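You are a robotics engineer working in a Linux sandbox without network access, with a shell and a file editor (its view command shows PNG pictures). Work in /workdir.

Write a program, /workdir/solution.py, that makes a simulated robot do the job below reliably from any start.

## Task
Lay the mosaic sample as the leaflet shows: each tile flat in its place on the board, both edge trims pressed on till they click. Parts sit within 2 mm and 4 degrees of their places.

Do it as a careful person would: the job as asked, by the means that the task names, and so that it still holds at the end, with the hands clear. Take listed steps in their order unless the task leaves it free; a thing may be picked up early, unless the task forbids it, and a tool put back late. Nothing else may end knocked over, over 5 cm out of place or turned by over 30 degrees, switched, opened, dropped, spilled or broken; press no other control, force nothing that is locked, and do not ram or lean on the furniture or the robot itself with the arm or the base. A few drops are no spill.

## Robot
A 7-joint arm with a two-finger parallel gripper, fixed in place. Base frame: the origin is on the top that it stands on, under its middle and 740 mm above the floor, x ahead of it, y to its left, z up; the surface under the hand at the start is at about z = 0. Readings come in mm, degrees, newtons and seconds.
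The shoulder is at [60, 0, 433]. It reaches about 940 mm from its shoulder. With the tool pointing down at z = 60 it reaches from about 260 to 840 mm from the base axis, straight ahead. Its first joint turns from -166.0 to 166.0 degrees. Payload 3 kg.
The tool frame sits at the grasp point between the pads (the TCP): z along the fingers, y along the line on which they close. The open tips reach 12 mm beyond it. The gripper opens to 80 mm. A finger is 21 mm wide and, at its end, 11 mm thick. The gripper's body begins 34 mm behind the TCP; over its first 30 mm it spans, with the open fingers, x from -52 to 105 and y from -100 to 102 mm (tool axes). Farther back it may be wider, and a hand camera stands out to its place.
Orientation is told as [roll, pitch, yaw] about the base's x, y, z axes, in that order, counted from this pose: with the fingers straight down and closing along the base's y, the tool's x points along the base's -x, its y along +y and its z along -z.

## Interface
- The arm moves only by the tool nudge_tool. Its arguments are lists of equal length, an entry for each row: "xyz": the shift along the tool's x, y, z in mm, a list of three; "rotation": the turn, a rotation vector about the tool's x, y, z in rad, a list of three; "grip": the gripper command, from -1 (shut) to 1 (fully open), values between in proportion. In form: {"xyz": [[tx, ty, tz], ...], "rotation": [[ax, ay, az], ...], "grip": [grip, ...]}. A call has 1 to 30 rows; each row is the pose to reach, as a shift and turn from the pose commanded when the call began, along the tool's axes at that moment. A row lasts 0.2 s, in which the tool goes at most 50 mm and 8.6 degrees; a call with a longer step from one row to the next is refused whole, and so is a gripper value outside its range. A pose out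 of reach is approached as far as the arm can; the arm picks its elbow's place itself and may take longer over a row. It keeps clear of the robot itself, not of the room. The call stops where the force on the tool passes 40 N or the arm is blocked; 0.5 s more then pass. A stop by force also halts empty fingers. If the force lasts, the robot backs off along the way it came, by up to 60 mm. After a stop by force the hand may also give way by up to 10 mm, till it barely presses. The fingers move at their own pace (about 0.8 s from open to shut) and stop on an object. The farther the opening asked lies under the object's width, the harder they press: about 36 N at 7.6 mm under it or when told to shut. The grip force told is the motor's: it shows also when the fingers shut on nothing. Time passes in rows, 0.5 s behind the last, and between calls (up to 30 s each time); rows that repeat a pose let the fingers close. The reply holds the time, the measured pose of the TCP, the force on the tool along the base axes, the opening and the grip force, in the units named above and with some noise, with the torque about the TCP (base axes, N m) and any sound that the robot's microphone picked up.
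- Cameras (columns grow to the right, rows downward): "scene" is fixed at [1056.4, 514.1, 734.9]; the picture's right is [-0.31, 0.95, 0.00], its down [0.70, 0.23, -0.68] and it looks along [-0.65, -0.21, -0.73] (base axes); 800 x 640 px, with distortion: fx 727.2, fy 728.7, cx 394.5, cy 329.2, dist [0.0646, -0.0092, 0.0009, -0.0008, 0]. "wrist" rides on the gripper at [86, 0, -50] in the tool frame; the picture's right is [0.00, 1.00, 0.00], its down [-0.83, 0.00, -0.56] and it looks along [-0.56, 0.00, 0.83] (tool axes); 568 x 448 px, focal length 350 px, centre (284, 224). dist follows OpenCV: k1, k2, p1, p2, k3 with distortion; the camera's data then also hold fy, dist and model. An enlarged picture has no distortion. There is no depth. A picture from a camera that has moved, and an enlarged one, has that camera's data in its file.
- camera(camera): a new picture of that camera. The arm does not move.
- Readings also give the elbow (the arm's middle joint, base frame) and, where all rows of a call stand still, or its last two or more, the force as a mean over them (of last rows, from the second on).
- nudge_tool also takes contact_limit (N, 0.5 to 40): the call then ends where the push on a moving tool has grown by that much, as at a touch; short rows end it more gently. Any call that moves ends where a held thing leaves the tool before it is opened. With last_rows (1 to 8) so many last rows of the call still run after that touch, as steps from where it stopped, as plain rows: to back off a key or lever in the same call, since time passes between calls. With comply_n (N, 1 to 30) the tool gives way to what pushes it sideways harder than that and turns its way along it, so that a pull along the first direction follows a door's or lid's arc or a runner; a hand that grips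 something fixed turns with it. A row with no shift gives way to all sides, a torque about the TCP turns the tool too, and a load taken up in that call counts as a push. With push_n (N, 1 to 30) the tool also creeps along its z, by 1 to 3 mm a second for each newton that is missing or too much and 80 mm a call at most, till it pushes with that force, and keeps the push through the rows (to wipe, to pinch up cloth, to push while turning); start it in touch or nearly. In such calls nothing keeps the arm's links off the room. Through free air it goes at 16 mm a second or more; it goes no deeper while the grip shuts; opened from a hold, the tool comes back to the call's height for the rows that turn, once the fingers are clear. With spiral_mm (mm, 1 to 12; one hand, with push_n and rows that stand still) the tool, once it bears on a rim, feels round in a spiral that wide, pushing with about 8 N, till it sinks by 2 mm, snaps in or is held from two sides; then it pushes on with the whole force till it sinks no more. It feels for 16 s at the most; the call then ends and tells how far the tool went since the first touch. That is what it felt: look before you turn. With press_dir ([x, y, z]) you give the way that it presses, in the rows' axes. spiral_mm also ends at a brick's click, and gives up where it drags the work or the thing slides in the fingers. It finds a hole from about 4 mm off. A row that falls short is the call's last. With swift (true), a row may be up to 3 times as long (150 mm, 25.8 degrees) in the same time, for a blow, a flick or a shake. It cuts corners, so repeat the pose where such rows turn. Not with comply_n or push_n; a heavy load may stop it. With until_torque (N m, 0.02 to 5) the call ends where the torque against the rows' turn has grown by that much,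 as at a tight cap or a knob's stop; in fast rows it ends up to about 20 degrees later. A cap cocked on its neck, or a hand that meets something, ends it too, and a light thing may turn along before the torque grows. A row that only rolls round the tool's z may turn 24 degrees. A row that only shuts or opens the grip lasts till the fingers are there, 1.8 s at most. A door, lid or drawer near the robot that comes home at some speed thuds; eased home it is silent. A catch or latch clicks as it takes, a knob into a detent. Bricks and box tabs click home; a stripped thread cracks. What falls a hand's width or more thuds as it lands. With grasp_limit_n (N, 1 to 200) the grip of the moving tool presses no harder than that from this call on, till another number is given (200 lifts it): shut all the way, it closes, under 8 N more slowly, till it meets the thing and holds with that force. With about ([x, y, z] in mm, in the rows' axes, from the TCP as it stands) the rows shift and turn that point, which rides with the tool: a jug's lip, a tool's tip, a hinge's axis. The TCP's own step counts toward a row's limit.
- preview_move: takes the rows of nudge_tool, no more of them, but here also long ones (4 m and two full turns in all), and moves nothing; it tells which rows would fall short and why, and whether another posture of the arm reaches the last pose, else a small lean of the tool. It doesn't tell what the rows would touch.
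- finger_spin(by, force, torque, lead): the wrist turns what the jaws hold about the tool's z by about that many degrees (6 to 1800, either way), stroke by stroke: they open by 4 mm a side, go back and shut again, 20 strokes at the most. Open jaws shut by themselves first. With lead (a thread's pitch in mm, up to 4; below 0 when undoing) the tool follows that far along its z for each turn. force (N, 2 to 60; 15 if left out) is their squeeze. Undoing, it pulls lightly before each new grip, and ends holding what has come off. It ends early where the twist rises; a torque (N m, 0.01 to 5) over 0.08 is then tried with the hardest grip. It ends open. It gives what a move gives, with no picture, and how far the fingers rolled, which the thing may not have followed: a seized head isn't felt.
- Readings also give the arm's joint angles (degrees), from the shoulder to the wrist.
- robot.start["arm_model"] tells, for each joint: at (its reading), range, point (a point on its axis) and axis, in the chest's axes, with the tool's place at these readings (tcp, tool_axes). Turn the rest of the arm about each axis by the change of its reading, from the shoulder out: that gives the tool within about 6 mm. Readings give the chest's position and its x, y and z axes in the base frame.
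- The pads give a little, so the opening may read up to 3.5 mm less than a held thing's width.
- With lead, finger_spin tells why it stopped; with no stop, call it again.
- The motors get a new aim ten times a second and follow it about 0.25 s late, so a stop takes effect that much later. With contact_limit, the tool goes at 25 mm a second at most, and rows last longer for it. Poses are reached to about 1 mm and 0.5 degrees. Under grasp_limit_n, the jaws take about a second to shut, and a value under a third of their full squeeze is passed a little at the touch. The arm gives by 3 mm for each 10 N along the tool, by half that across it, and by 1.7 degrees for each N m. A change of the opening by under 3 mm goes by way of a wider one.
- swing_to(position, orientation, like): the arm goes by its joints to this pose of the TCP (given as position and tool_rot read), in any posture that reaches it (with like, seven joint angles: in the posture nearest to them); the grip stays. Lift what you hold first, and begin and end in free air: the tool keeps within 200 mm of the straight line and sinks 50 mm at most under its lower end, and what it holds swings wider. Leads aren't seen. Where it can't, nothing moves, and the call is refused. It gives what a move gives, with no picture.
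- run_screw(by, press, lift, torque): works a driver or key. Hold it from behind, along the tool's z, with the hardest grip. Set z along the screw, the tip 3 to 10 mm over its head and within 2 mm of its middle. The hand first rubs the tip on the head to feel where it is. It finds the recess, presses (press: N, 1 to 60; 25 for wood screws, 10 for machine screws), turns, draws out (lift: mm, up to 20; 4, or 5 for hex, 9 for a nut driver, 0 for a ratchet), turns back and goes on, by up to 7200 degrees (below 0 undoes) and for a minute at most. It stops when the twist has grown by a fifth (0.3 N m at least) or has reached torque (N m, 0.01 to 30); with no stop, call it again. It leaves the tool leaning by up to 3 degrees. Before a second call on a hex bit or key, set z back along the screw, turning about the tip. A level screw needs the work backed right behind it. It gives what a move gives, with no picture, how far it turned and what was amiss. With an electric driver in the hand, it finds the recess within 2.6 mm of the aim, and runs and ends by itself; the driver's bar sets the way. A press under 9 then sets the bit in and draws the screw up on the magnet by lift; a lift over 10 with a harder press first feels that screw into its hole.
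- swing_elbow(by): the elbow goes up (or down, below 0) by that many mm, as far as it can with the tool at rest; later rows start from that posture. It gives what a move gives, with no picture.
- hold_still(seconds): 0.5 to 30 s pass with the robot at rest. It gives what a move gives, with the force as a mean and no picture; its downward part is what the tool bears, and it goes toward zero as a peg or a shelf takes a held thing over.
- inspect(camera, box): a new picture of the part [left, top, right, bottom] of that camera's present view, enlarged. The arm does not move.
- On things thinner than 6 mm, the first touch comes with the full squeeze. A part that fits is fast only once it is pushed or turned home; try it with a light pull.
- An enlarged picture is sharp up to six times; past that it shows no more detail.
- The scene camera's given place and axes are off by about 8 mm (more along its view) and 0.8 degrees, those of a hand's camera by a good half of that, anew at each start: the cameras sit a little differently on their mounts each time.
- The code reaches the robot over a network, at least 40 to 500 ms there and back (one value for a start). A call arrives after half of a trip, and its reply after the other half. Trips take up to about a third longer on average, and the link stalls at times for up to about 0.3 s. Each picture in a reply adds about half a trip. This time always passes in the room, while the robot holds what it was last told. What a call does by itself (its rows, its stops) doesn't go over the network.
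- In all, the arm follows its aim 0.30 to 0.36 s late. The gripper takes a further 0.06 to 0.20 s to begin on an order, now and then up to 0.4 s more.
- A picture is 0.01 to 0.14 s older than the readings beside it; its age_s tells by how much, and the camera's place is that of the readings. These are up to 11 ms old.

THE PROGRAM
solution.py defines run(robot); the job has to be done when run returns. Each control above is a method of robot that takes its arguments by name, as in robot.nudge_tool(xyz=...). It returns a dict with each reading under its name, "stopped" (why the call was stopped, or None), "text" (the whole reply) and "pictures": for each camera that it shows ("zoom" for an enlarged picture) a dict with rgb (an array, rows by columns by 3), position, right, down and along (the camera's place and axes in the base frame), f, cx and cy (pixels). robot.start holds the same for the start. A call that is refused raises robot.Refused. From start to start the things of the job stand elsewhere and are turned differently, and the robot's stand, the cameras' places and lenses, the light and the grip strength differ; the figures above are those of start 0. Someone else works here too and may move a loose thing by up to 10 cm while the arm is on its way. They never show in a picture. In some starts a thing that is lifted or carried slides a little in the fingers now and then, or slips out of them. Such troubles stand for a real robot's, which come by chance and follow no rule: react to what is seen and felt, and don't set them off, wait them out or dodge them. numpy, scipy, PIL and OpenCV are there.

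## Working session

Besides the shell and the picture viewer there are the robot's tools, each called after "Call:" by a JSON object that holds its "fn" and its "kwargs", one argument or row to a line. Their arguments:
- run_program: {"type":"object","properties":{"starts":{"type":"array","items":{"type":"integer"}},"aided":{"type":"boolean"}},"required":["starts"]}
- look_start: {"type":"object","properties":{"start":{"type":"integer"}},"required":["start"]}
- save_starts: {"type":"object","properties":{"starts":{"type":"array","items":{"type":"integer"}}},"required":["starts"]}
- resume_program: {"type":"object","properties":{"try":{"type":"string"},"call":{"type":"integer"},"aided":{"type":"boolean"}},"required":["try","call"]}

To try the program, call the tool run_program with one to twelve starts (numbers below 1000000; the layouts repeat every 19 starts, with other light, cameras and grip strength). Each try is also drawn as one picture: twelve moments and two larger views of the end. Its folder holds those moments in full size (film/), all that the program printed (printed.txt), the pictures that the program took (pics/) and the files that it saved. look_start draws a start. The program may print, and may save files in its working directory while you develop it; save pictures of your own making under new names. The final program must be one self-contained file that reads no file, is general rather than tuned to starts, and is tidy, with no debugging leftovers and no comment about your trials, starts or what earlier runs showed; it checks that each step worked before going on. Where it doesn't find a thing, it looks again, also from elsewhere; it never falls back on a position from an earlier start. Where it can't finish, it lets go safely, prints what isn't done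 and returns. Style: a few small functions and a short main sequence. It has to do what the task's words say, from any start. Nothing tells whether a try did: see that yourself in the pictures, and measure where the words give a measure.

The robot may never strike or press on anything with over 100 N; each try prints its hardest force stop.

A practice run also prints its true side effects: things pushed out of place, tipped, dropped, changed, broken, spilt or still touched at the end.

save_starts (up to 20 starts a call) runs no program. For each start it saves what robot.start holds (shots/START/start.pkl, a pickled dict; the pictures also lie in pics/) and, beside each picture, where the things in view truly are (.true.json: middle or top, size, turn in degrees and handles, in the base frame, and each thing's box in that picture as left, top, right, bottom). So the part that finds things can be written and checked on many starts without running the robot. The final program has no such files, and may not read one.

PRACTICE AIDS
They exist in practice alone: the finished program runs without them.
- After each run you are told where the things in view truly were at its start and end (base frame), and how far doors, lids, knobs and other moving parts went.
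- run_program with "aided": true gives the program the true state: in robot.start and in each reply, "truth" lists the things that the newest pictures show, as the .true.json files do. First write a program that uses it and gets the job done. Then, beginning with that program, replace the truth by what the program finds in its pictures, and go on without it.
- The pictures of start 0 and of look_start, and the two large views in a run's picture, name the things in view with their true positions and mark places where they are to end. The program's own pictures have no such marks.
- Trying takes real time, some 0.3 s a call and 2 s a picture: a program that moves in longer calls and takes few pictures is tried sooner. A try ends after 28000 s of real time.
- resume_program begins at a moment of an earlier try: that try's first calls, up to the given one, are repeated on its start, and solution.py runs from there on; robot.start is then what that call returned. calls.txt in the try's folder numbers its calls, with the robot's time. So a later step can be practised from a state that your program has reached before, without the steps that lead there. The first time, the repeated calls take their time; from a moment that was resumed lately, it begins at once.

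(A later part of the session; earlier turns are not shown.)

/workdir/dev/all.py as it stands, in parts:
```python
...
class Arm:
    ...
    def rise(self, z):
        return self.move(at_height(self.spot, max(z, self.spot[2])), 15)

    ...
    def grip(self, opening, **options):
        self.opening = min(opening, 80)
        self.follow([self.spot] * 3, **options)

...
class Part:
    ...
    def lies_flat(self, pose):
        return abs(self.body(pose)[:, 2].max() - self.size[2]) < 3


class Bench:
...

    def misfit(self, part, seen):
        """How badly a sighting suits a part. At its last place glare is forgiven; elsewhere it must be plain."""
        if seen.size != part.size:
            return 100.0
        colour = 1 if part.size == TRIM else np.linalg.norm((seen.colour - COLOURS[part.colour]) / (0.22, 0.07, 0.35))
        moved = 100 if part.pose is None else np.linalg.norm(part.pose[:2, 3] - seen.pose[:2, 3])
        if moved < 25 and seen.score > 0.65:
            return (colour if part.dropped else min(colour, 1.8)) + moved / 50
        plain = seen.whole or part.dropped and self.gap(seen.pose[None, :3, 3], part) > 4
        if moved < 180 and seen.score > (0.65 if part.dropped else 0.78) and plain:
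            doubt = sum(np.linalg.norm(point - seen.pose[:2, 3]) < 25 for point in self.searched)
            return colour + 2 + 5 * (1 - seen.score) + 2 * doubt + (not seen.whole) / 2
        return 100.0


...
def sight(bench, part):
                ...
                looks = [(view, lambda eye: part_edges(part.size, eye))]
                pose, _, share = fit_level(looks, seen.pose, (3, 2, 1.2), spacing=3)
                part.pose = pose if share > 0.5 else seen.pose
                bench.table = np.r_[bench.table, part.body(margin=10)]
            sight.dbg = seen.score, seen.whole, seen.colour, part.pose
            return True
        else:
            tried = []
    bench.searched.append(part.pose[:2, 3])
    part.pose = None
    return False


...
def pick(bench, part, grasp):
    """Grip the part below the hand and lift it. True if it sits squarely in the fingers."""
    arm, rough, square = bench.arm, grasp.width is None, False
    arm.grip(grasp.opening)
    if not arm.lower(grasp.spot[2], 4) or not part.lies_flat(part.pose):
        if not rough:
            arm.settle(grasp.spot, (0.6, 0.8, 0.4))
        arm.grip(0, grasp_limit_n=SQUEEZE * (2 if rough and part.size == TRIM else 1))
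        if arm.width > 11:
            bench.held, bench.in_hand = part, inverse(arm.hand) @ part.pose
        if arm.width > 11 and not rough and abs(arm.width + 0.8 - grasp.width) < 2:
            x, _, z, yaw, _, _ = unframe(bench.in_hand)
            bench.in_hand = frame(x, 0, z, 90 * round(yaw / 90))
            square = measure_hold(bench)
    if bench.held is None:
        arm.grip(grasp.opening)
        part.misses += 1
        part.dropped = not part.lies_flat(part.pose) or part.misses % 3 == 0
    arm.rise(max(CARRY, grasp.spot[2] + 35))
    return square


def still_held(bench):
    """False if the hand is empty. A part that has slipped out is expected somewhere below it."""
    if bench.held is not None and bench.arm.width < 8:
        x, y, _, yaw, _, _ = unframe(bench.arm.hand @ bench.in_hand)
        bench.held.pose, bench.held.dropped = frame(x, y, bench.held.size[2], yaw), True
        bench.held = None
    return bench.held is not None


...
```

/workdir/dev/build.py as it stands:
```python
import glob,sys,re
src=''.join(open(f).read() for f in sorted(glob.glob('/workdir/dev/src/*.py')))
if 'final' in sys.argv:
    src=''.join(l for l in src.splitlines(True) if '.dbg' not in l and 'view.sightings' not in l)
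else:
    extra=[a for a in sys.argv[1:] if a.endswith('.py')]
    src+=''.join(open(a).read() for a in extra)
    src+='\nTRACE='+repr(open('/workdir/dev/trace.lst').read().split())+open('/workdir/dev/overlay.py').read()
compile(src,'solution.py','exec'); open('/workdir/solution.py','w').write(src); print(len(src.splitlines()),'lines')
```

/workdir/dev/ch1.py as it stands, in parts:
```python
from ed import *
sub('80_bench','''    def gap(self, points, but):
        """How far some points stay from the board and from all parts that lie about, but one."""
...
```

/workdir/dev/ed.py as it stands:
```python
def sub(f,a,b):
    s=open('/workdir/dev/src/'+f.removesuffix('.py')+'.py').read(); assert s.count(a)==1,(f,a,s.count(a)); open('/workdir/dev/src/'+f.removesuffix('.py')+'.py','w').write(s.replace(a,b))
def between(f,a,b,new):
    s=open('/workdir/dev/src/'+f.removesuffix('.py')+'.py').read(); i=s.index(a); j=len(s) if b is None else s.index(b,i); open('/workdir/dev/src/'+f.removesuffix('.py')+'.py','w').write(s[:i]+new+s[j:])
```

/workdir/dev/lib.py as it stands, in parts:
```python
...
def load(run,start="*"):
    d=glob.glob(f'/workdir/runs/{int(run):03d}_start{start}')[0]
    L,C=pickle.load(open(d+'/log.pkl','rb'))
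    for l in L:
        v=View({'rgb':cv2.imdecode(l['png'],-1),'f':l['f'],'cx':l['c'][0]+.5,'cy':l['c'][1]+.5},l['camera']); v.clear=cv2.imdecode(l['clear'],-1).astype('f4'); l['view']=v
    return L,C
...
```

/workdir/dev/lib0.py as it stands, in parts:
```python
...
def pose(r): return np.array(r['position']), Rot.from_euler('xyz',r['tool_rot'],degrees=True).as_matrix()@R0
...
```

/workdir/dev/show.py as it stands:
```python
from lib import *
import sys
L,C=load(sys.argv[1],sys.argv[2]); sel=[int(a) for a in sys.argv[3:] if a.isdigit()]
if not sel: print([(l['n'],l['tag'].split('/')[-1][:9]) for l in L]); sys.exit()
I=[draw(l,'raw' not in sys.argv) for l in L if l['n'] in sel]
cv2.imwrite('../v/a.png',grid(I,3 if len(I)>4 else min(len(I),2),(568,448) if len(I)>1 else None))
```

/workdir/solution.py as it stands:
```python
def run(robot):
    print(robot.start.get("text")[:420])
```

View /workdir/v/a.png

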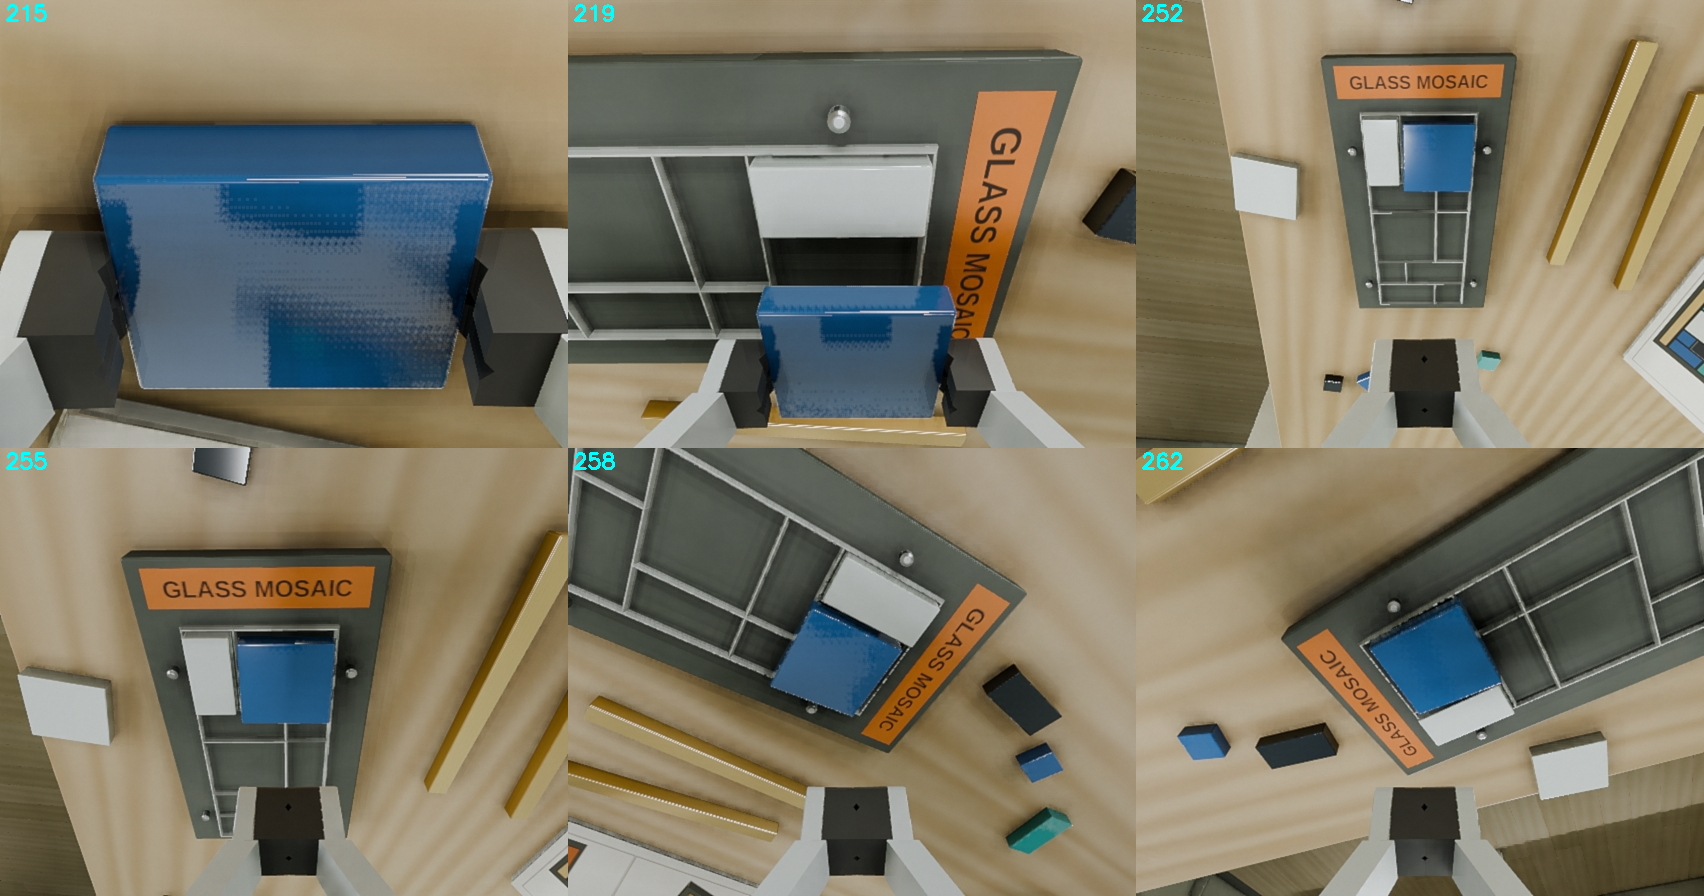

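Call:
{"fn": "resume_program", "kwargs": {
  "try": "038_start106",
  "call": 230
}}

```text
start 106: the program ran to its end; ended at 326 s after 0 calls; force stops 0; side effects: none; picture: runs/041_start106/film.png
truly, at the start (base frame, mm): sample board middle [530.0, -226.0, 11.0], turned 9.0 degrees; large mosaic tile middle [682.0, -15.0, 5.0], turned -159.0 degrees; long mosaic tile middle [212.0, -70.0, 5.0], turned 42.0 degrees; small mosaic tile middle [804.0, -298.0, 5.0], turned -5.0 degrees; long mosaic tile middle [242.0, -181.0, 5.0], turned 100.0 degrees; long mosaic tile middle [838.0, -151.0, 5.0], turned 2.0 degrees; large mosaic tile middle [532.0, -351.0, 5.0], turned -4.0 degrees; long mosaic tile middle [366.0, -259.0, 5.0], turned -6.0 degrees; small mosaic tile middle [311.0, -232.0, 5.0], turned 164.0 degrees; small mosaic tile middle [731.0, -118.0, 5.0], turned 174.0 degrees; long mosaic tile middle [784.0, -243.0, 5.0], turned 131.0 degrees; edge trim middle [482.0, -98.0, 6.0], turned 2.0 degrees; edge trim middle [505.0, -32.0, 6.0], turned -171.0 degrees; leaflet middle [497.0, 139.0, 133.0], turned -1.0 degrees
truly, at the end (base frame, mm): sample board middle [530.0, -226.0, 11.0], turned 9.0 degrees; large mosaic tile middle [476.0, -221.0, 21.0], turned -172.0 degrees; long mosaic tile middle [482.0, -260.0, 21.0], turned 8.0 degrees; small mosaic tile middle [804.0, -298.0, 5.0], turned -5.0 degrees; long mosaic tile middle [242.0, -181.0, 5.0], turned 100.0 degrees; long mosaic tile middle [838.0, -151.0, 5.0], turned 2.0 degrees; large mosaic tile middle [532.0, -351.0, 5.0], turned -4.0 degrees; long mosaic tile middle [366.0, -259.0, 5.0], turned -6.0 degrees; small mosaic tile middle [311.0, -232.0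, 5.0], turned 164.0 degrees; small mosaic tile middle [731.0, -118.0, 5.0], turned 174.0 degrees; long mosaic tile middle [784.0, -243.0, 5.0], turned 131.0 degrees; edge trim middle [482.0, -98.0, 6.0], turned 2.0 degrees; edge trim middle [505.0, -32.0, 6.0], turned -171.0 degrees; leaflet middle [497.0, 139.0, 133.0], turned -1.0 degrees
t: 325.7
position: [475.6, -222.4, 51.3]
tool_rot: [0.2, 0.1, 98.6]
contact_force: [-0.7, -0.6, -0.6]
mean force: [-0.06, 0.0, 0.01]
moment: [0.0, 0.0, 0.0]
gripper_width: 0.0
grip_force: 0.0
joint angles: [-39.4, 38.7, 6.1, 134.3, -28.8, 8.4, -104.6]
elbow: [267.5, -159.4, 630.8]
joints allow a turn about the tool's z of: [290.0, -130.0]
chest position: [0.2, -0.1, 433.0]
chest axes: [[1.0, 0.0, 0.0], [0.0, 1.0, 0.0
```

```bash
cd /workdir/runs; grep -h STOP 0[23]*/trace.txt | grep -v -E "changed by as much|held thing left" | sed -E 's/ +/ /g' | cut -c1-140 | tail -12; cd ../dev; python3 show.py 39 108 264 269 274 280 283 2>&1 | tail; python3 - <<'E'
import pickle,glob,numpy as np
# duration and end height of the first press on each trim
out=[]
for d in sorted(glob.glob('/workdir/runs/03[79]*/log.pkl')):
    L,C=pickle.load(open(d,'rb'))
    for a,b in zip(C,C[1:]):
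        if 'feel_height' in b[1] and b[2]['contact_force'][2]>9: out.append((round(b[2]['t']-a[2]['t'],1),round(b[2]['position'][2],1),round(b[2]['contact_force'][2])))
print(len(out),sorted(out,key=lambda o:-o[2])[:12])
E
```

```text
 419 645 STOP survey/go the arm was blocked (upper arm on someth (365.00 -211.70 300.70) (0.20 0.90 0.80) 65.50
 421 656 STOP survey/go the arm was blocked (upper arm on someth (380.90 -197.80 301.70) (-0.30 0.00 0.20) 65.50
 840 1364 STOP survey/go the arm was blocked (upper arm on someth (364.60 -214.10 300.40) (0.30 -0.20 0.90) 37.00
 842 1372 STOP survey/go the arm was blocked (upper arm on someth (375.30 -203.50 300.90) (1.00 -0.10 0.30) 37.00
 570 813 STOP place/press_home/feel_height the force on the tool passed its limit a (368.10 26.10 39.20) (0.60 0.30 1.30) 0.00
1364 1850 STOP place/press_home/feel_height the force on the tool passed its limit a (430.10 181.10 40.10) (0.20 -1.10 0.80) 0.40
0 []
```

View /workdir/v/a.png

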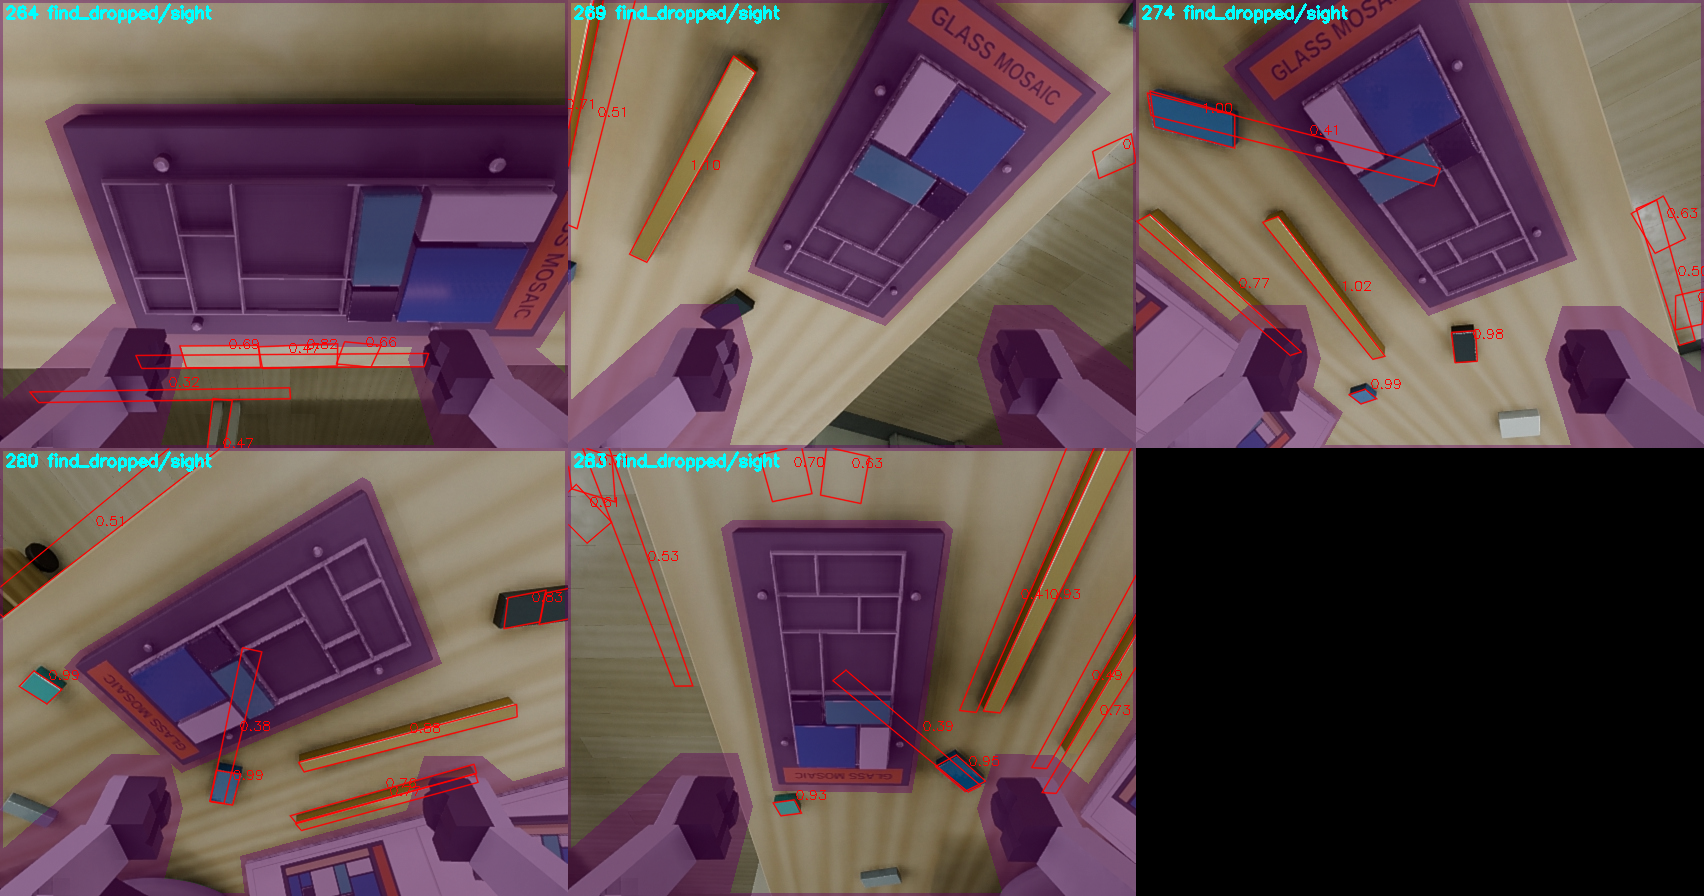

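```bash
cd /workdir/dev; cat > ch2.py <<'E'
from ed import *
sub('90_job','''    if bench.held is not None and bench.arm.width < 8:
''','''    if bench.held is not None and bench.arm.reply["stopped"]:
        bench.arm.grip(0)
    if bench.held is not None and bench.arm.width < 8:
''')
sub('90_job','''        part.dropped = not part.lies_flat(part.pose) or part.misses % 3 == 0
    arm.rise(max(CARRY, grasp.spot[2] + 35))
    return square
''','''        part.dropped = not part.lies_flat(part.pose) or part.misses % 3 == 0
        if part.misses % 3 == 0:
            bench.forget(part)
    arm.rise(max(CARRY, grasp.spot[2] + 35))
    return still_held(bench) and square
''')
sub('85_look','''    bench.searched.append(part.pose[:2, 3])
    part.pose = None
''','''    bench.forget(part)
''')
sub('80_bench','''    def misfit(''','''    def forget(self, part):
        """A part is not where it seemed to be; distrust that place from now on."""
        self.searched.append(part.pose[:2, 3])
        part.pose = None

    def misfit(''')
E
python3 ch2.py; python3 build.py x_drop.py; python3 - <<'E'
import pickle
print(pickle.load(open('/workdir/shots/3/start.pkl','rb')).keys())
E
```

```text
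1766 lines
dict_keys(['stopped', 'text', 't', 'position', 'tool_rot', 'contact_force', 'moment', 'gripper_width', 'grip_force', 'joint angles', 'elbow', 'chest position', 'chest axes', 'pictures', 'arm_model'])
```

Call:
{"fn": "run_program", "kwargs": {
  "starts": [110,111,112,114,115,116,117],
  "aided": true
}}

```text
start 110: the program ran to its end; ended at 3442 s after 2149 calls; force stops 0; side effects: none; picture: runs/042_start110/film.png
truly, at the start (base frame, mm): sample board middle [449.0, 294.0, 11.0], turned -177.0 degrees; large mosaic tile middle [205.0, 276.0, 5.0], turned 51.0 degrees; long mosaic tile middle [663.0, 381.0, 5.0], turned -129.0 degrees; small mosaic tile middle [279.0, 86.0, 5.0], turned 22.0 degrees; long mosaic tile middle [608.0, 248.0, 5.0], turned 103.0 degrees; long mosaic tile middle [233.0, 154.0, 5.0], turned -140.0 degrees; large mosaic tile middle [711.0, 196.0, 5.0], turned -163.0 degrees; long mosaic tile middle [375.0, 127.0, 5.0], turned -132.0 degrees; small mosaic tile middle [606.0, 325.0, 5.0], turned 168.0 degrees; small mosaic tile middle [56.0, 382.0, 5.0], turned -13.0 degrees; long mosaic tile middle [559.0, 174.0, 5.0], turned -125.0 degrees; edge trim middle [222.0, 397.0, 6.0], turned -178.0 degrees; edge trim middle [456.0, 51.0, 6.0], turned 176.0 degrees; leaflet middle [389.0, -89.0, 133.0], turned -178.0 degrees
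truly, at the end (base frame, mm): sample board middle [449.0, 294.0, 11.0], turned -177.0 degrees; large mosaic tile middle [502.0, 284.0, 21.0], turned -177.0 degrees; long mosaic tile middle [500.0, 323.0, 21.0], turned 3.0 degrees; small mosaic tile middle [187.0, 45.0, 5.0], turned 12.0 degrees; long mosaic tile middle [462.0, 308.0, 21.0], turned 94.0 degrees; long mosaic tile middle [425.0, 267.0, 21.0], turned -177.0 degrees; large mosaic tile middle [423.0, 306.0, 21.0], turned -87.0 degrees; long mosaic tile middle [386.0, 278.0, 21.0], turned -87.0 degrees; small mosaic tile middle [383.0, 317.0, 21.0], turned -177.0 degrees; small mosaic tile middle [360.0, 264.0, 21.0], turned -87.0 degrees; long mosaic tile middle [358.0, 302.0, 21.0], turned 93.0 degrees; edge trim middle [434.0, 341.0, 22.0], turned -177.0 degrees; edge trim middle [439.0, 245.0, 22.0], turned -177.0 degrees; leaflet middle [389.0, -89.0, 133.0], turned -178.0 degrees
TROUBLE the black small tile could not be laid
TROUBLE the blue long tile is nowhere to be seen
TROUBLE the black small tile could not be laid
TROUBLE the black small tile could not be laid
Stopped: the board cannot be made out clearly
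Not laid: black small tile
calls 2149 pics 348 real 2269 cpu 305 mem 251

start 111: the program ran to its end; ended at 3806 s after 2038 calls; force stops 0; side effects: none; picture: runs/042_start111/film.png
truly, at the start (base frame, mm): sample board middle [379.0, -21.0, 11.0], turned 179.0 degrees; large mosaic tile middle [485.0, 253.0, 5.0], turned 73.0 degrees; long mosaic tile middle [222.0, -13.0, 5.0], turned -126.0 degrees; small mosaic tile middle [628.0, 232.0, 5.0], turned 124.0 degrees; long mosaic tile middle [179.0, 125.0, 5.0], turned -175.0 degrees; long mosaic tile middle [639.0, 10.0, 5.0], turned 14.0 degrees; large mosaic tile middle [381.0, 212.0, 5.0], turned -33.0 degrees; long mosaic tile middle [247.0, 225.0, 5.0], turned 32.0 degrees; small mosaic tile middle [249.0, 159.0, 5.0], turned 95.0 degrees; small mosaic tile middle [464.0, 172.0, 5.0], turned -131.0 degrees; long mosaic tile middle [574.0, 155.0, 5.0], turned 171.0 degrees; edge trim middle [421.0, 103.0, 6.0], turned 3.0 degrees; edge trim middle [741.0, 50.0, 6.0], turned 119.0 degrees; leaflet middle [378.0, 414.0, 133.0], turned 4.0 degrees
truly, at the end (base frame, mm): sample board middle [379.0, -21.0, 11.0], turned 179.0 degrees; large mosaic tile middle [431.0, -35.0, 21.0], turned 178.0 degrees; long mosaic tile middle [432.0, 4.0, 21.0], turned -2.0 degrees; small mosaic tile middle [392.0, -47.0, 21.0], turned -1.0 degrees; long mosaic tile middle [393.0, -9.0, 21.0], turned 89.0 degrees; long mosaic tile middle [353.0, -47.0, 21.0], turned -1.0 degrees; large mosaic tile middle [354.0, -8.0, 21.0], turned -1.0 degrees; long mosaic tile middle [314.0, -33.0, 21.0], turned 88.0 degrees; small mosaic tile middle [315.0, 6.0, 21.0], turned 88.0 degrees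; small mosaic tile middle [288.0, -45.0, 21.0], turned -1.0 degrees; long mosaic tile middle [289.0, -6.0, 21.0], turned 89.0 degrees; edge trim middle [366.0, -69.0, 22.0], turned -1.0 degrees; edge trim middle [368.0, 27.0, 22.0], turned 179.0 degrees
TROUBLE the white long tile is nowhere to be seen
All tiles and both trims are laid.
calls 2038 pics 327 real 2295 cpu 252 mem 256

start 112: the program ran to its end; ended at 1410 s after 986 calls; force stops 1, the hardest at 40 N; side effects: none; picture: runs/042_start112/film.png
truly, at the start (base frame, mm): sample board middle [470.0, -247.0, 11.0], turned 4.0 degrees; large mosaic tile middle [761.0, -185.0, 5.0], turned -40.0 degrees; long mosaic tile middle [290.0, -305.0, 5.0], turned 5.0 degrees; small mosaic tile middle [508.0, -16.0, 5.0], turned 177.0 degrees; long mosaic tile middle [158.0, -197.0, 5.0], turned 102.0 degrees; long mosaic tile middle [686.0, -139.0, 5.0], turned -176.0 degrees; large mosaic tile middle [298.0, -212.0, 5.0], turned -13.0 degrees; long mosaic tile middle [176.0, -323.0, 5.0], turned -104.0 degrees; small mosaic tile middle [630.0, -18.0, 5.0], turned 6.0 degrees; small mosaic tile middle [847.0, -128.0, 5.0], turned -50.0 degrees; long mosaic tile middle [699.0, -308.0, 5.0], turned 78.0 degrees; edge trim middle [382.0, -113.0, 6.0], turned -5.0 degrees; edge trim middle [505.0, -66.0, 6.0], turned -2.0 degrees; leaflet middle [580.0, 143.0, 133.0], turned -4.0 degrees
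truly, at the end (base frame, mm): sample board middle [470.0, -248.0, 11.0], turned 3.0 degrees; large mosaic tile middle [417.0, -238.0, 21.0], turned 4.0 degrees; long mosaic tile middle [419.0, -276.0, 21.0], turned 3.0 degrees; small mosaic tile middle [455.0, -223.0, 21.0], turned -176.0 degrees; long mosaic tile middle [457.0, -262.0, 21.0], turned 93.0 degrees; long mosaic tile middle [494.0, -220.0, 21.0], turned -176.0 degrees; large mosaic tile middle [496.0, -259.0, 21.0], turned 3.0 degrees; long mosaic tile middle [534.0, -231.0, 21.0], turned -87.0 degrees; small mosaic tile middle [536.0, -269.0, 21.0], turned -87.0 degrees; small mosaic tile middle [558.0, -216.0, 21.0], turned 93.0 degrees; long mosaic tile middle [561.0, -255.0, 21.0], turned 93.0 degrees; edge trim middle [485.0, -295.0, 22.0], turned -176.0 degrees; edge trim middle [479.0, -199.0, 22.0], turned 3.0 degrees; leaflet middle [580.0, 143.0, 133.0], turned -4.0 degrees
All tiles and both trims are laid.
calls 986 pics 135 real 987 cpu 100 mem 229

start 114: the program ran to its end; ended at 3503 s after 2010 calls; force stops 0; side effects: none; picture: runs/042_start114/film.png
truly, at the start (base frame, mm): sample board middle [448.0, 270.0, 11.0], turned -134.0 degrees; large mosaic tile middle [603.0, 480.0, 5.0], turned 135.0 degrees; long mosaic tile middle [624.0, 312.0, 5.0], turned 148.0 degrees; small mosaic tile middle [551.0, 417.0, 5.0], turned -131.0 degrees; long mosaic tile middle [235.0, 47.0, 5.0], turned 155.0 degrees; long mosaic tile middle [654.0, 432.0, 5.0], turned 74.0 degrees; large mosaic tile middle [303.0, 117.0, 5.0], turned -121.0 degrees; long mosaic tile middle [353.0, 30.0, 5.0], turned 173.0 degrees; small mosaic tile middle [435.0, 463.0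, 5.0], turned 3.0 degrees; small mosaic tile middle [570.0, 632.0, 5.0], turned 76.0 degrees; long mosaic tile middle [513.0, 480.0, 5.0], turned 37.0 degrees; edge trim middle [407.0, 533.0, 6.0], turned 45.0 degrees; edge trim middle [338.0, 323.0, 6.0], turned 40.0 degrees; leaflet middle [258.0, 592.0, 133.0], turned 41.0 degrees
truly, at the end (base frame, mm): sample board middle [449.0, 270.0, 11.0], turned -134.0 degrees; large mosaic tile middle [495.0, 299.0, 21.0], turned 46.0 degrees; long mosaic tile middle [467.0, 326.0, 21.0], turned 46.0 degrees; small mosaic tile middle [477.0, 262.0, 21.0], turned 136.0 degrees; long mosaic tile middle [449.0, 290.0, 21.0], turned 136.0 degrees; long mosaic tile middle [450.0, 234.0, 21.0], turned -134.0 degrees; large mosaic tile middle [422.0, 261.0, 21.0], turned -134.0 degrees; long mosaic tile middle [414.0, 215.0, 21.0], turned 136.0 degrees; small mosaic tile middle [385.0, 243.0, 21.0], turned 136.0 degrees; small mosaic tile middle [405.0, 187.0, 21.0], turned 136.0 degrees; long mosaic tile middle [376.0, 214.0, 21.0], turned -44.0 degrees; edge trim middle [493.0, 208.0, 6.0], turned 46.0 degrees; edge trim middle [406.0, 295.0, 22.0], turned 46.0 degrees; leaflet middle [258.0, 592.0, 133.0], turned 41.0 degrees
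TROUBLE the grey long tile is nowhere to be seen
TROUBLE the gold edge trim could not be laid
TROUBLE the black small tile is nowhere to be seen
TROUBLE the gold edge trim could not be laid
All tiles and both trims are laid.
calls 2009 pics 436 real 2549 cpu 503 mem 283

start 115: the program ran to its end; ended at 2831 s after 1586 calls; force stops 0; side effects: none; picture: runs/042_start115/film.png
truly, at the start (base frame, mm): sample board middle [403.0, -250.0, 11.0], turned -3.0 degrees; large mosaic tile middle [675.0, -310.0, 5.0], turned 93.0 degrees; long mosaic tile middle [199.0, -307.0, 5.0], turned -165.0 degrees; small mosaic tile middle [307.0, -356.0, 5.0], turned -42.0 degrees; long mosaic tile middle [237.0, -228.0, 5.0], turned -42.0 degrees; long mosaic tile middle [574.0, -259.0, 5.0], turned 38.0 degrees; large mosaic tile middle [149.0, -196.0, 5.0], turned -69.0 degrees; long mosaic tile middle [275.0, -45.0, 5.0], turned -44.0 degrees; small mosaic tile middle [342.0, -5.0, 5.0], turned 147.0 degrees; small mosaic tile middle [764.0, -241.0, 5.0], turned 140.0 degrees; long mosaic tile middle [755.0, -145.0, 5.0], turned -19.0 degrees; edge trim middle [451.0, -78.0, 6.0], turned 5.0 degrees; edge trim middle [624.0, -87.0, 6.0], turned 105.0 degrees
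truly, at the end (base frame, mm): sample board middle [403.0, -250.0, 11.0], turned -3.0 degrees; large mosaic tile middle [351.0, -235.0, 21.0], turned 177.0 degrees; long mosaic tile middle [349.0, -273.0, 21.0], turned -3.0 degrees; small mosaic tile middle [391.0, -223.0, 21.0], turned -3.0 degrees; long mosaic tile middle [389.0, -263.0, 21.0], turned -93.0 degrees; long mosaic tile middle [430.0, -225.0, 21.0], turned -3.0 degrees; large mosaic tile middle [428.0, -264.0, 21.0], turned 87.0 degrees; long mosaic tile middle [468.0, -241.0, 21.0], turned 87.0 degrees; small mosaic tile middle [466.0, -279.0, 21.0], turned 87.0 degrees; small mosaic tile middle [495.0, -229.0, 21.0], turned -93.0 degrees; long mosaic tile middle [498.0, -268.0, 23.0], turned -93.0 degrees; edge trim middle [432.0, -154.0, 7.0], turned -6.0 degrees; edge trim middle [624.0, -87.0, 6.0], turned 105.0 degrees
TROUBLE the blue long tile is nowhere to be seen
TROUBLE the gold edge trim could not be laid
Stopped: row 1 steps farther than a row can; nothing moved
turn self.follow(line(self.spot, spot, step) + [spot], **options)
           ~~~~~~~~~~~^^^^^^^^^^^^^^^^^^^^^^^^^^^^^^^^^^^^^^^^^^^^^^^^^
  File "solution.py", line 629, in follow
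    self.reply = self.robot.nudge_tool(**self.rows(piece), **options)
                 ~~~~~~~~~~~~~~~~~~~~~^^^^^^^^^^^^^^^^^^^^^^^^^^^^^^^
  File "solution.py", line 1748, in call
    try: r = getattr(s.r, name)(**k); G['n'] += 1
             ~~~~~~~~~~~~~~~~~~^^^^^
    return self._answer()
           ~~~~~~~~~~~~^^
Refused: row 1 steps farther than a row can; nothing moved

calls 1584 pics 355 real 1941 cpu 291 mem 268

start 116: the program ran to its end; ended at 3498 s after 2392 calls; force stops 1, the hardest at 40 N; side effects: none; picture: runs/042_start116/film.png
truly, at the start (base frame, mm): sample board middle [563.0, -194.0, 11.0], turned 3.0 degrees; large mosaic tile middle [846.0, -112.0, 5.0], turned 118.0 degrees; long mosaic tile middle [532.0, 31.0, 5.0], turned -21.0 degrees; small mosaic tile middle [704.0, -290.0, 5.0], turned -2.0 degrees; long mosaic tile middle [413.0, -247.0, 5.0], turned 85.0 degrees; long mosaic tile middle [808.0, -258.0, 5.0], turned 90.0 degrees; large mosaic tile middle [351.0, -115.0, 5.0], turned 15.0 degrees; long mosaic tile middle [289.0, -150.0, 5.0], turned 84.0 degrees; small mosaic tile middle [339.0, -264.0, 5.0], turned -44.0 degrees; small mosaic tile middle [640.0, -79.0, 5.0], turned -18.0 degrees; long mosaic tile middle [665.0, -7.0, 5.0], turned -58.0 degrees; edge trim middle [746.0, -150.0, 6.0], turned 76.0 degrees; edge trim middle [421.0, -36.0, 6.0], turned -15.0 degrees
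truly, at the end (base frame, mm): sample board middle [563.0, -194.0, 11.0], turned 3.0 degrees; large mosaic tile middle [510.0, -185.0, 21.0], turned -177.0 degrees; long mosaic tile middle [511.0, -223.0, 21.0], turned -177.0 degrees; small mosaic tile middle [548.0, -170.0, 21.0], turned 3.0 degrees; long mosaic tile middle [550.0, -208.0, 21.0], turned 93.0 degrees; long mosaic tile middle [587.0, -167.0, 21.0], turned 3.0 degrees; large mosaic tile middle [589.0, -206.0, 21.0], turned 3.0 degrees; long mosaic tile middle [626.0, -178.0, 21.0], turned 94.0 degrees; small mosaic tile middle [629.0, -217.0, 21.0], turned -176.0 degrees; small mosaic tile middle [652.0, -164.0, 21.0], turned -177.0 degrees; long mosaic tile middle [654.0, -203.0, 21.0], turned -87.0 degrees; edge trim middle [578.0, -269.0, 6.0], turned 3.0 degrees; edge trim middle [578.0, -242.0, 22.0], turned -177.0 degrees; leaflet middle [495.0, 196.0, 133.0], turned 6.0 degrees
TROUBLE the teal long tile is nowhere to be seen
TROUBLE the gold edge trim could not be laid
TROUBLE the white long tile is nowhere to be seen
TROUBLE the gold edge trim could not be laid
All tiles and both trims are laid.
calls 2392 pics 528 real 2677 cpu 517 mem 307

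start 117: the program ran to its end; ended at 2250 s after 1206 calls; force stops 0; side effects: none; picture: runs/042_start117/film.png
truly, at the start (base frame, mm): sample board middle [476.0, 285.0, 11.0], turned 45.0 degrees; large mosaic tile middle [474.0, 528.0, 5.0], turned -2.0 degrees; long mosaic tile middle [389.0, 102.0, 5.0], turned -72.0 degrees; small mosaic tile middle [691.0, 468.0, 5.0], turned 25.0 degrees; long mosaic tile middle [246.0, 86.0, 5.0], turned -175.0 degrees; long mosaic tile middle [555.0, 463.0, 5.0], turned 109.0 degrees; large mosaic tile middle [331.0, 184.0, 5.0], turned 45.0 degrees; long mosaic tile middle [305.0, 14.0, 5.0], turned -172.0 degrees; small mosaic tile middle [196.0, 336.0, 5.0], turned 58.0 degrees; small mosaic tile middle [675.0, 519.0, 5.0], turned 108.0 degrees; long mosaic tile middle [596.0, 246.0, 5.0], turned 180.0 degrees; edge trim middle [381.0, 345.0, 6.0], turned 31.0 degrees; edge trim middle [346.0, 447.0, 6.0], turned 41.0 degrees
truly, at the end (base frame, mm): sample board middle [476.0, 285.0, 11.0], turned 45.0 degrees; large mosaic tile middle [429.0, 257.0, 21.0], turned 45.0 degrees; long mosaic tile middle [457.0, 229.0, 21.0], turned -135.0 degrees; small mosaic tile middle [448.0, 294.0, 21.0], turned -135.0 degrees; long mosaic tile middle [475.0, 266.0, 21.0], turned 135.0 degrees; long mosaic tile middle [476.0, 321.0, 21.0], turned 45.0 degrees; large mosaic tile middle [503.0, 294.0, 21.0], turned 45.0 degrees; long mosaic tile middle [512.0, 340.0, 21.0], turned -45.0 degrees; small mosaic tile middle [540.0, 312.0, 21.0], turned -45.0 degrees; small mosaic tile middle [521.0, 367.0, 21.0], turned -45.0 degrees; long mosaic tile middle [549.0, 340.0, 21.0], turned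 -45.0 degrees; edge trim middle [518.0, 260.0, 22.0], turned 45.0 degrees; edge trim middle [450.0, 328.0, 22.0], turned 45.0 degrees; leaflet middle [231.0, 581.0, 133.0], turned 47.0 degrees
All tiles and both trims are laid.
calls 1206 pics 171 real 1368 cpu 104 mem 226
```

```bash
cd /workdir/dev; cat > dr.py <<'E'
import sys,re,glob
for d in sorted(glob.glob('/workdir/runs/%03d_start*'%int(sys.argv[1]))):
    if sys.argv[2:] and d.split('start')[1] not in sys.argv[2:]: continue
    print('==',d.split('start')[1]); cur=None
    def flush():
        if cur and (len(cur[1])>3 or 'T' in cur[1]): print(' ',cur[0],''.join(cur[1])[:150])
        elif cur: ok.append(1)
    ok=[]
    for l in open(d+'/trace.txt'):
        l=re.sub(r' +',' ',l.strip())
        if '=====' in l: flush(); cur=None
        if 'FORCED DROP' in l or 'held thing left' in l and not cur: cur=[l.replace('FORCED DROP ','')[:60],[]]
        if not cur: 
            if 'TROUBLE' in l: print(' ',l)
            continue
        if 'find_dropped' in l and 'STOP' not in l and 'heard' not in l: cur[1].append(' F'+l.split()[0])
        elif ' pick ' in l and '->' in l: cur[1].append('p' if 'False' in l else 'P')
        elif 'TROUBLE' in l: cur[1].append('T')
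        elif ' free_up ' in l: cur[1].append('u')
    flush(); print('  quick recoveries',len(ok))
E
python3 dr.py 42; grep -h "passed its limit" ../runs/042*/trace.txt | cut -c1-150
```

```text
== 110
  245 376 teal long tile [-153.12 46.2 52.2 -80.77]  F257p F291P
  730 1262 TROUBLE the black small tile could not be laid
  857 1465 grey long tile [ 50.05 23.24 52.7 -169.47]  F939 F954pP
  1119 1857 blue long tile [ 36.66 15.93 53. -97.97]  F1205 F1261T
  1483 2436 gold edge trim [ -8.8 135.68 51.47 -1.87]  F1495PPP F1610
  1823 2951 TROUBLE the black small tile could not be laid
  2085 3357 TROUBLE the black small tile could not be laid
  quick recoveries 4
== 111
  93 173 white long tile [-147.11 -14.35 52.6 -131.48]  F122p F170p F247 F355 F454 F504T
  528 1116 blue large tile [-64.41 12.88 52.3 179.92]  F608pppP
  969 1916 white large tile [-92.68 -12.09 84.4 -89.98]  F986ppP
  quick recoveries 6
== 112
  quick recoveries 10
== 114
  505 829 grey long tile [ -8.78 25.38 51.2 -10.88]  F559 F626 F724 F779T
  964 1609 blue long tile [ 6.74 -35.27 52.3 110.62]  F1048 F1061pP
  1294 2156 gold edge trim [ 2.43 47.32 51.92 -0.08]  F1324uuuuuuuuuuuuT
  1683 2869 TROUBLE the black small tile is nowhere to be seen
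  1889 3287 TROUBLE the gold edge trim could not be laid
  quick recoveries 6
== 115
  489 796 blue long tile [83.9 -9.1 51.4 92.03]  F579p F675 F739T
  764 1282 teal small tile [161.96 25.78 52. 78.13]  F779p F814P
  912 1512 gold edge trim [13.12 63.34 50.53 3.93]  F963p F1004p F1045p F1090p F1131p F1172p F1227uuuuuuT
  quick recoveries 1
== 116
  252 351 teal long tile [-60.24 -20.13 52.3 87.98]  F336 F393T
  936 1302 gold edge trim [ -0.14 -47.53 50.22 0.18]  F951PPPPPPPP
  1228 1757 TROUBLE the gold edge trim could not be laid
  1614 2317 TROUBLE the white long tile is nowhere to be seen
  2279 3328 TROUBLE the gold edge trim could not be laid
  quick recoveries 6
== 117
  quick recoveries 10
 836  1194  STOP pick the force on the tool passed its limit a (569.30 -193.00 40.10) (-1.80 0.20 5.70) 0.20
1332  1907    STOP check_work/press_home/feel_height the force on the tool passed its limit a (508.80 -149.10 34.30) (0.10 1.40 0.10) 0.00
```

```bash
cd /workdir/dev; t(){ awk -v a=$2 -v b=$3 '$1>=a && $1<=b' ../runs/042_start$1/trace.txt | grep -v -E "preview|heard|noted|STOP|measure_hold|board_in" | sed -E 's/ +/ /g; s/gold edge //' | cut -c1-${4:-135}; }; t 116 930 1050; echo; t 116 1228 1345 | grep -E "=====|press_home|find_dr|fit_fr" | tail -8; echo; t 114 1294 1330
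```

```text
 932 1297 pick trim G[ 564. -302.6 18. -2.3 0. ] o28 -> True 
 936 1302 FORCED DROP trim [ -0.14 -47.53 50.22 0.18]
 936 1302 go [ 563.11 -242.15 58. 3.12 0. ] -> False 
 939 1304 change_on_board trim -> [ 564.6 -259.9 28. 4. 0. 0. ] 0.58 
 951 1322 fit_freely trim [ 564.6 -259.9 28. 4. 0. 0. ] -> ([ 578.7 -268.2 10.5 3.2 0.1 -5.8] 0.43) [4.4]
 951 1322 find_dropped trim -> None (err [ 0.72 0.79 -0.5 ] true on board [ -1.17 -75.12 6. ]) [4.7]
 954 1328 sight trim -> True (0.92 True None [ 578.1 -267.4 11. -176.3 0. 0. ]) 
 954 1328 swap_trims trim -> True 
 960 1341 sight trim -> True (0.91 True None [421.3 -36.2 11. 165. 0. 0. ]) 
 976 1361 pick trim G[434.8 -39.8 18. 165. 0. ] o28 -> True 
 989 1382 set_down -> None 
 994 1386 sight trim -> True (1.03 True None [ 696.5 -301.1 11. -177.2 0. 0. ]) 
1003 1399 pick trim G[ 682.5 -301.8 18. 2.8 0. ] o28 -> True 
1016 1417 set_down -> None 
1019 1419 sight trim -> True (1.03 True None [ 696.9 -301.5 11. -177.2 0. 0. ]) 
1027 1430 pick trim G[ 682.9 -302.2 18. 2.8 0. ] o28 -> True 
1039 1447 set_down -> None 
1042 1449 sight trim -> True (1.03 True None [ 677.5 -301.4 11. -177.6 0. 0. ]) 

1277 1829 press_home grey long tile -> True (-0.10) 
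1285 1840 press_home blue small tile -> True (0.10) 
1293 1850 press_home black long tile -> True (0.10) 
1301 1861 press_home blue long tile -> True (0.00) 
1309 1871 press_home teal small tile -> True (-0.10) 
1323 1894 press_home trim -> True (0.10 0.20 0.20) 
1337 1918 press_home trim -> False (-1.10 -4.70 -1.10) 
1337 1918 ===== 0 white long tile [ 511.6 -223.4 26. 3.1 0. 0. ]

1294 2156 FORCED DROP trim [ 2.43 47.32 51.92 -0.08]
1294 2156 go [464.1 218.2 58. 45.78 0. ] -> False 
1297 2159 change_on_board trim -> [477.3 203.7 28. 45. 0. 0. ] 0.75 
1307 2176 fit_freely trim [477.3 203.7 28. 45. 0. 0. ] -> ([492.4 208.6 10.5 45.6 0.3 6.1] 0.41) [5.1]
1313 2186 sight trim -> True (0.94 False None [490.8 210.2 11. 45.1 0. 0. ]) 
1324 2203 fit_freely trim [490.8 210.2 11. 45.1 0. 0. ] -> ([493. 208. 10.8 45.5 0.1 14.1] 0.45) [5.1]
1324 2203 find_dropped trim -> None (err [ 0.01 0. -0.5 ] true on board [ 1.37 75.33 6. ]) [11.1]
1327 2210 sight trim -> True (0.87 True None [ 492.5 208.1 11. -134.5 0. 0. ]) 
1327 2210 swap_trims trim -> False 
1327 2210 shove trim -> False 
1327 2210 shove trim -> False 
1327 2210 free_up trim -> None 
1330 2222 sight trim -> True (0.88 True None [ 492.5 208.1 11. -134.5 0. 0. ]) 
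1330 2222 swap_trims trim -> False 
1330 2222 shove trim -> False 
1330 2222 shove trim -> False 
1330 2222 free_up trim -> None 
```

```bash
cd /workdir/dev; t(){ awk -v a=$2 -v b=$3 '$1>=a && $1<=b' ../runs/042_start$1/trace.txt | grep -v -E "preview|heard|noted|feel_h" | sed -E 's/ +/ /g; s/gold edge //; s/the force on the tool//' | cut -c1-${4:-135}; }; t 116 976 1003 | grep -v sight;  echo; t 116 812 840; echo; t 116 252 336 | grep -v STOP; echo; t 114 505 626| grep -v STOP; echo; t 115 489 600| grep -v STOP; echo; tail -32 ../runs/042_start115/trace.txt | grep -v "^   *\(\^\|~\|File\|r = \|return\|try\)" | head -8 | cut -c1-140
```

```text
 976 1361 pick trim G[434.8 -39.8 18. 165. 0. ] o28 -> True 
 980 1367 board_in_place -> True ([0.29 0.22 0.23] [0.11 0.06 0.06] 0.91) 
 982 1368 STOP place  changed by as much (562.60 -242.50 48.40) (0.50 -1.00 2.80) 13.80
 986 1374 STOP set_down  changed by as much (683.00 -301.50 17.00) (-0.20 -0.20 0.20) 13.80
 989 1382 set_down -> None 
1002 1397 measure_hold -> True (0.88 0.40) 
1003 1399 pick trim G[ 682.5 -301.8 18. 2.8 0. ] o28 -> True 

 814 1138 change_on_board teal small tile -> [ 557.1 -183.4 28. 60. 0. 0. ] 0.31 
 824 1152 fit_freely teal small tile [ 557.1 -183.4 28. 60. 0. 0. ] -> ([ 550. -193. 26.6 80.8 24.1 -11.6] 0.19) 
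 827 1157 sight teal small tile -> True (1.00 True [ 0.02 -0.82 0.44] [634. -80. 10. 66. 0. 0.]) 
 836 1168 fit_freely teal small tile [634. -80. 10. 66. 0. 0.] -> ([633.8 -79.7 9.7 67.1 -0.4 0.5] 0.56) 
 836 1168 find_dropped teal small tile -> None (err [-0.22 0.3 0. ] true on board [ 65.02 110.56 5. ]) [5.4]
 839 1172 sight teal small tile -> True (1.00 True [ 0.01 -0.81 0.55] [634. -79.7 10. 66.5 0. 0. ]) 

 252 351 FORCED DROP teal long tile [-60.24 -20.13 52.3 87.98]
 252 351 go [ 549.29 -208.35 58. 3.12 0. ] -> False 
 255 356 change_on_board teal long tile -> [ 522.6 -228.4 28. 33. 0. 0. ] 0.58 
 265 370 fit_freely teal long tile [ 522.6 -228.4 28. 33. 0. 0. ] -> ([ 512.8 -227.3 40.1 12. -10.4 -10.5] 0.17) 
 285 401 sight teal long tile -> False 
 336 479 fit_freely teal long tile [ 516. -217.3 10. 91.1 0. 0. ] -> ([ 525.7 -212.1 23.5 95.6 0. -0.2] 0.21) 
 336 479 find_dropped teal long tile -> None [27.8]

 505 829 FORCED DROP grey long tile [ -8.78 25.38 51.2 -10.88]
 505 829 go [449.2 233.72 58. 225.78 0. ] -> False 
 509 837 change_on_board grey long tile -> [468.3 272.7 28. 138. 0. 0. ] 0.58 
 519 855 fit_freely grey long tile [468.3 272.7 28. 138. 0. 0. ] -> ([467.8 269.5 34.9 124.2 4. -0.5] 0.23) [4.6]
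 538 890 sight grey long tile -> False 
 559 922 fit_freely grey long tile [300.8 901.6 10. 0. 0. 0. ] -> ([300.8 901.6 10. 0. 0. 0. ] 0) 
 559 922 find_dropped grey long tile -> None (err [-212.18 421.63 0. ] true on board [-207.51 -100.03 5. ]) [12.8]
 559 922 sight grey long tile -> False 
 603 996 change_on_board grey long tile -> [469.8 272.7 28. 150. 0. 0. ] 0.61 
 613 1014 fit_freely grey long tile [469.8 272.7 28. 150. 0. 0. ] -> ([467. 268.8 35.1 128.2 2.2 -8. ] 0.20) 
 626 1038 fit_freely grey long tile [-205.3 454.7 10. 90. 0. 0. ] -> ([-205.3 454.7 10. 90. 0. 0. ] 0) 
 626 1038 find_dropped grey long tile -> None (err [-654.34 164.67 -16. ] true on board [-26.71 -13.39 21. ]) [5.7]
 626 1038 sight grey long tile -> False 

 489 796 FORCED DROP blue long tile [83.9 -9.1 51.4 92.03]
 489 796 go [ 492.51 -267.99 58. 87.17 0. ] -> False 
 492 799 change_on_board blue long tile -> [ 491.8 -276.4 28. 141. 0. 0. ] 0.60 
 502 816 fit_freely blue long tile [ 491.8 -276.4 28. 141. 0. 0. ] -> ([ 494.2 -268.7 40. 160.4 -29.5 16.5] 0.24) [4.0]
 522 852 sight blue long tile -> False 
 579 954 fit_freely blue long tile [ 498.6 -263.9 10. 89.2 0. 0. ] -> ([ 502.3 -271. 27.5 83.8 -6.2 -4.8] 0.28) 
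 579 954 find_dropped blue long tile -> None (err [-0.24 -8.52 -2.42] true on board [88.18 -6.99 25. ]) [21.9]
 586 972 pick blue long tile G[ 502.3 -271. 33.9 -6.7 0. ] o63.00000000000001 -> False 
 590 980 set_down -> None 
 595 989 change_on_board blue long tile -> [ 493.3 -276.4 28. 138. 0. 0. ] 0.59 

1583  2828   noted 1 missing (blue long tile gold edge trim)
1584  2828    REFUSED nudge_tool None [ -43.  -46.  -45.  162.  -42.   84. -119.] row 1 steps farther than a row can; noth
1584  2828 REFUSED nudge_tool None [ -43.  -46.  -45.  162.  -42.   84. -119.] row 1 steps farther than a row can; noth
1584  2828 Traceback (most recent call last):
    stand_clear(bench)
    bench.arm.rise(CARRY + 20)
    self.reply = self.robot.nudge_tool(**self.rows(piece), **options)
```

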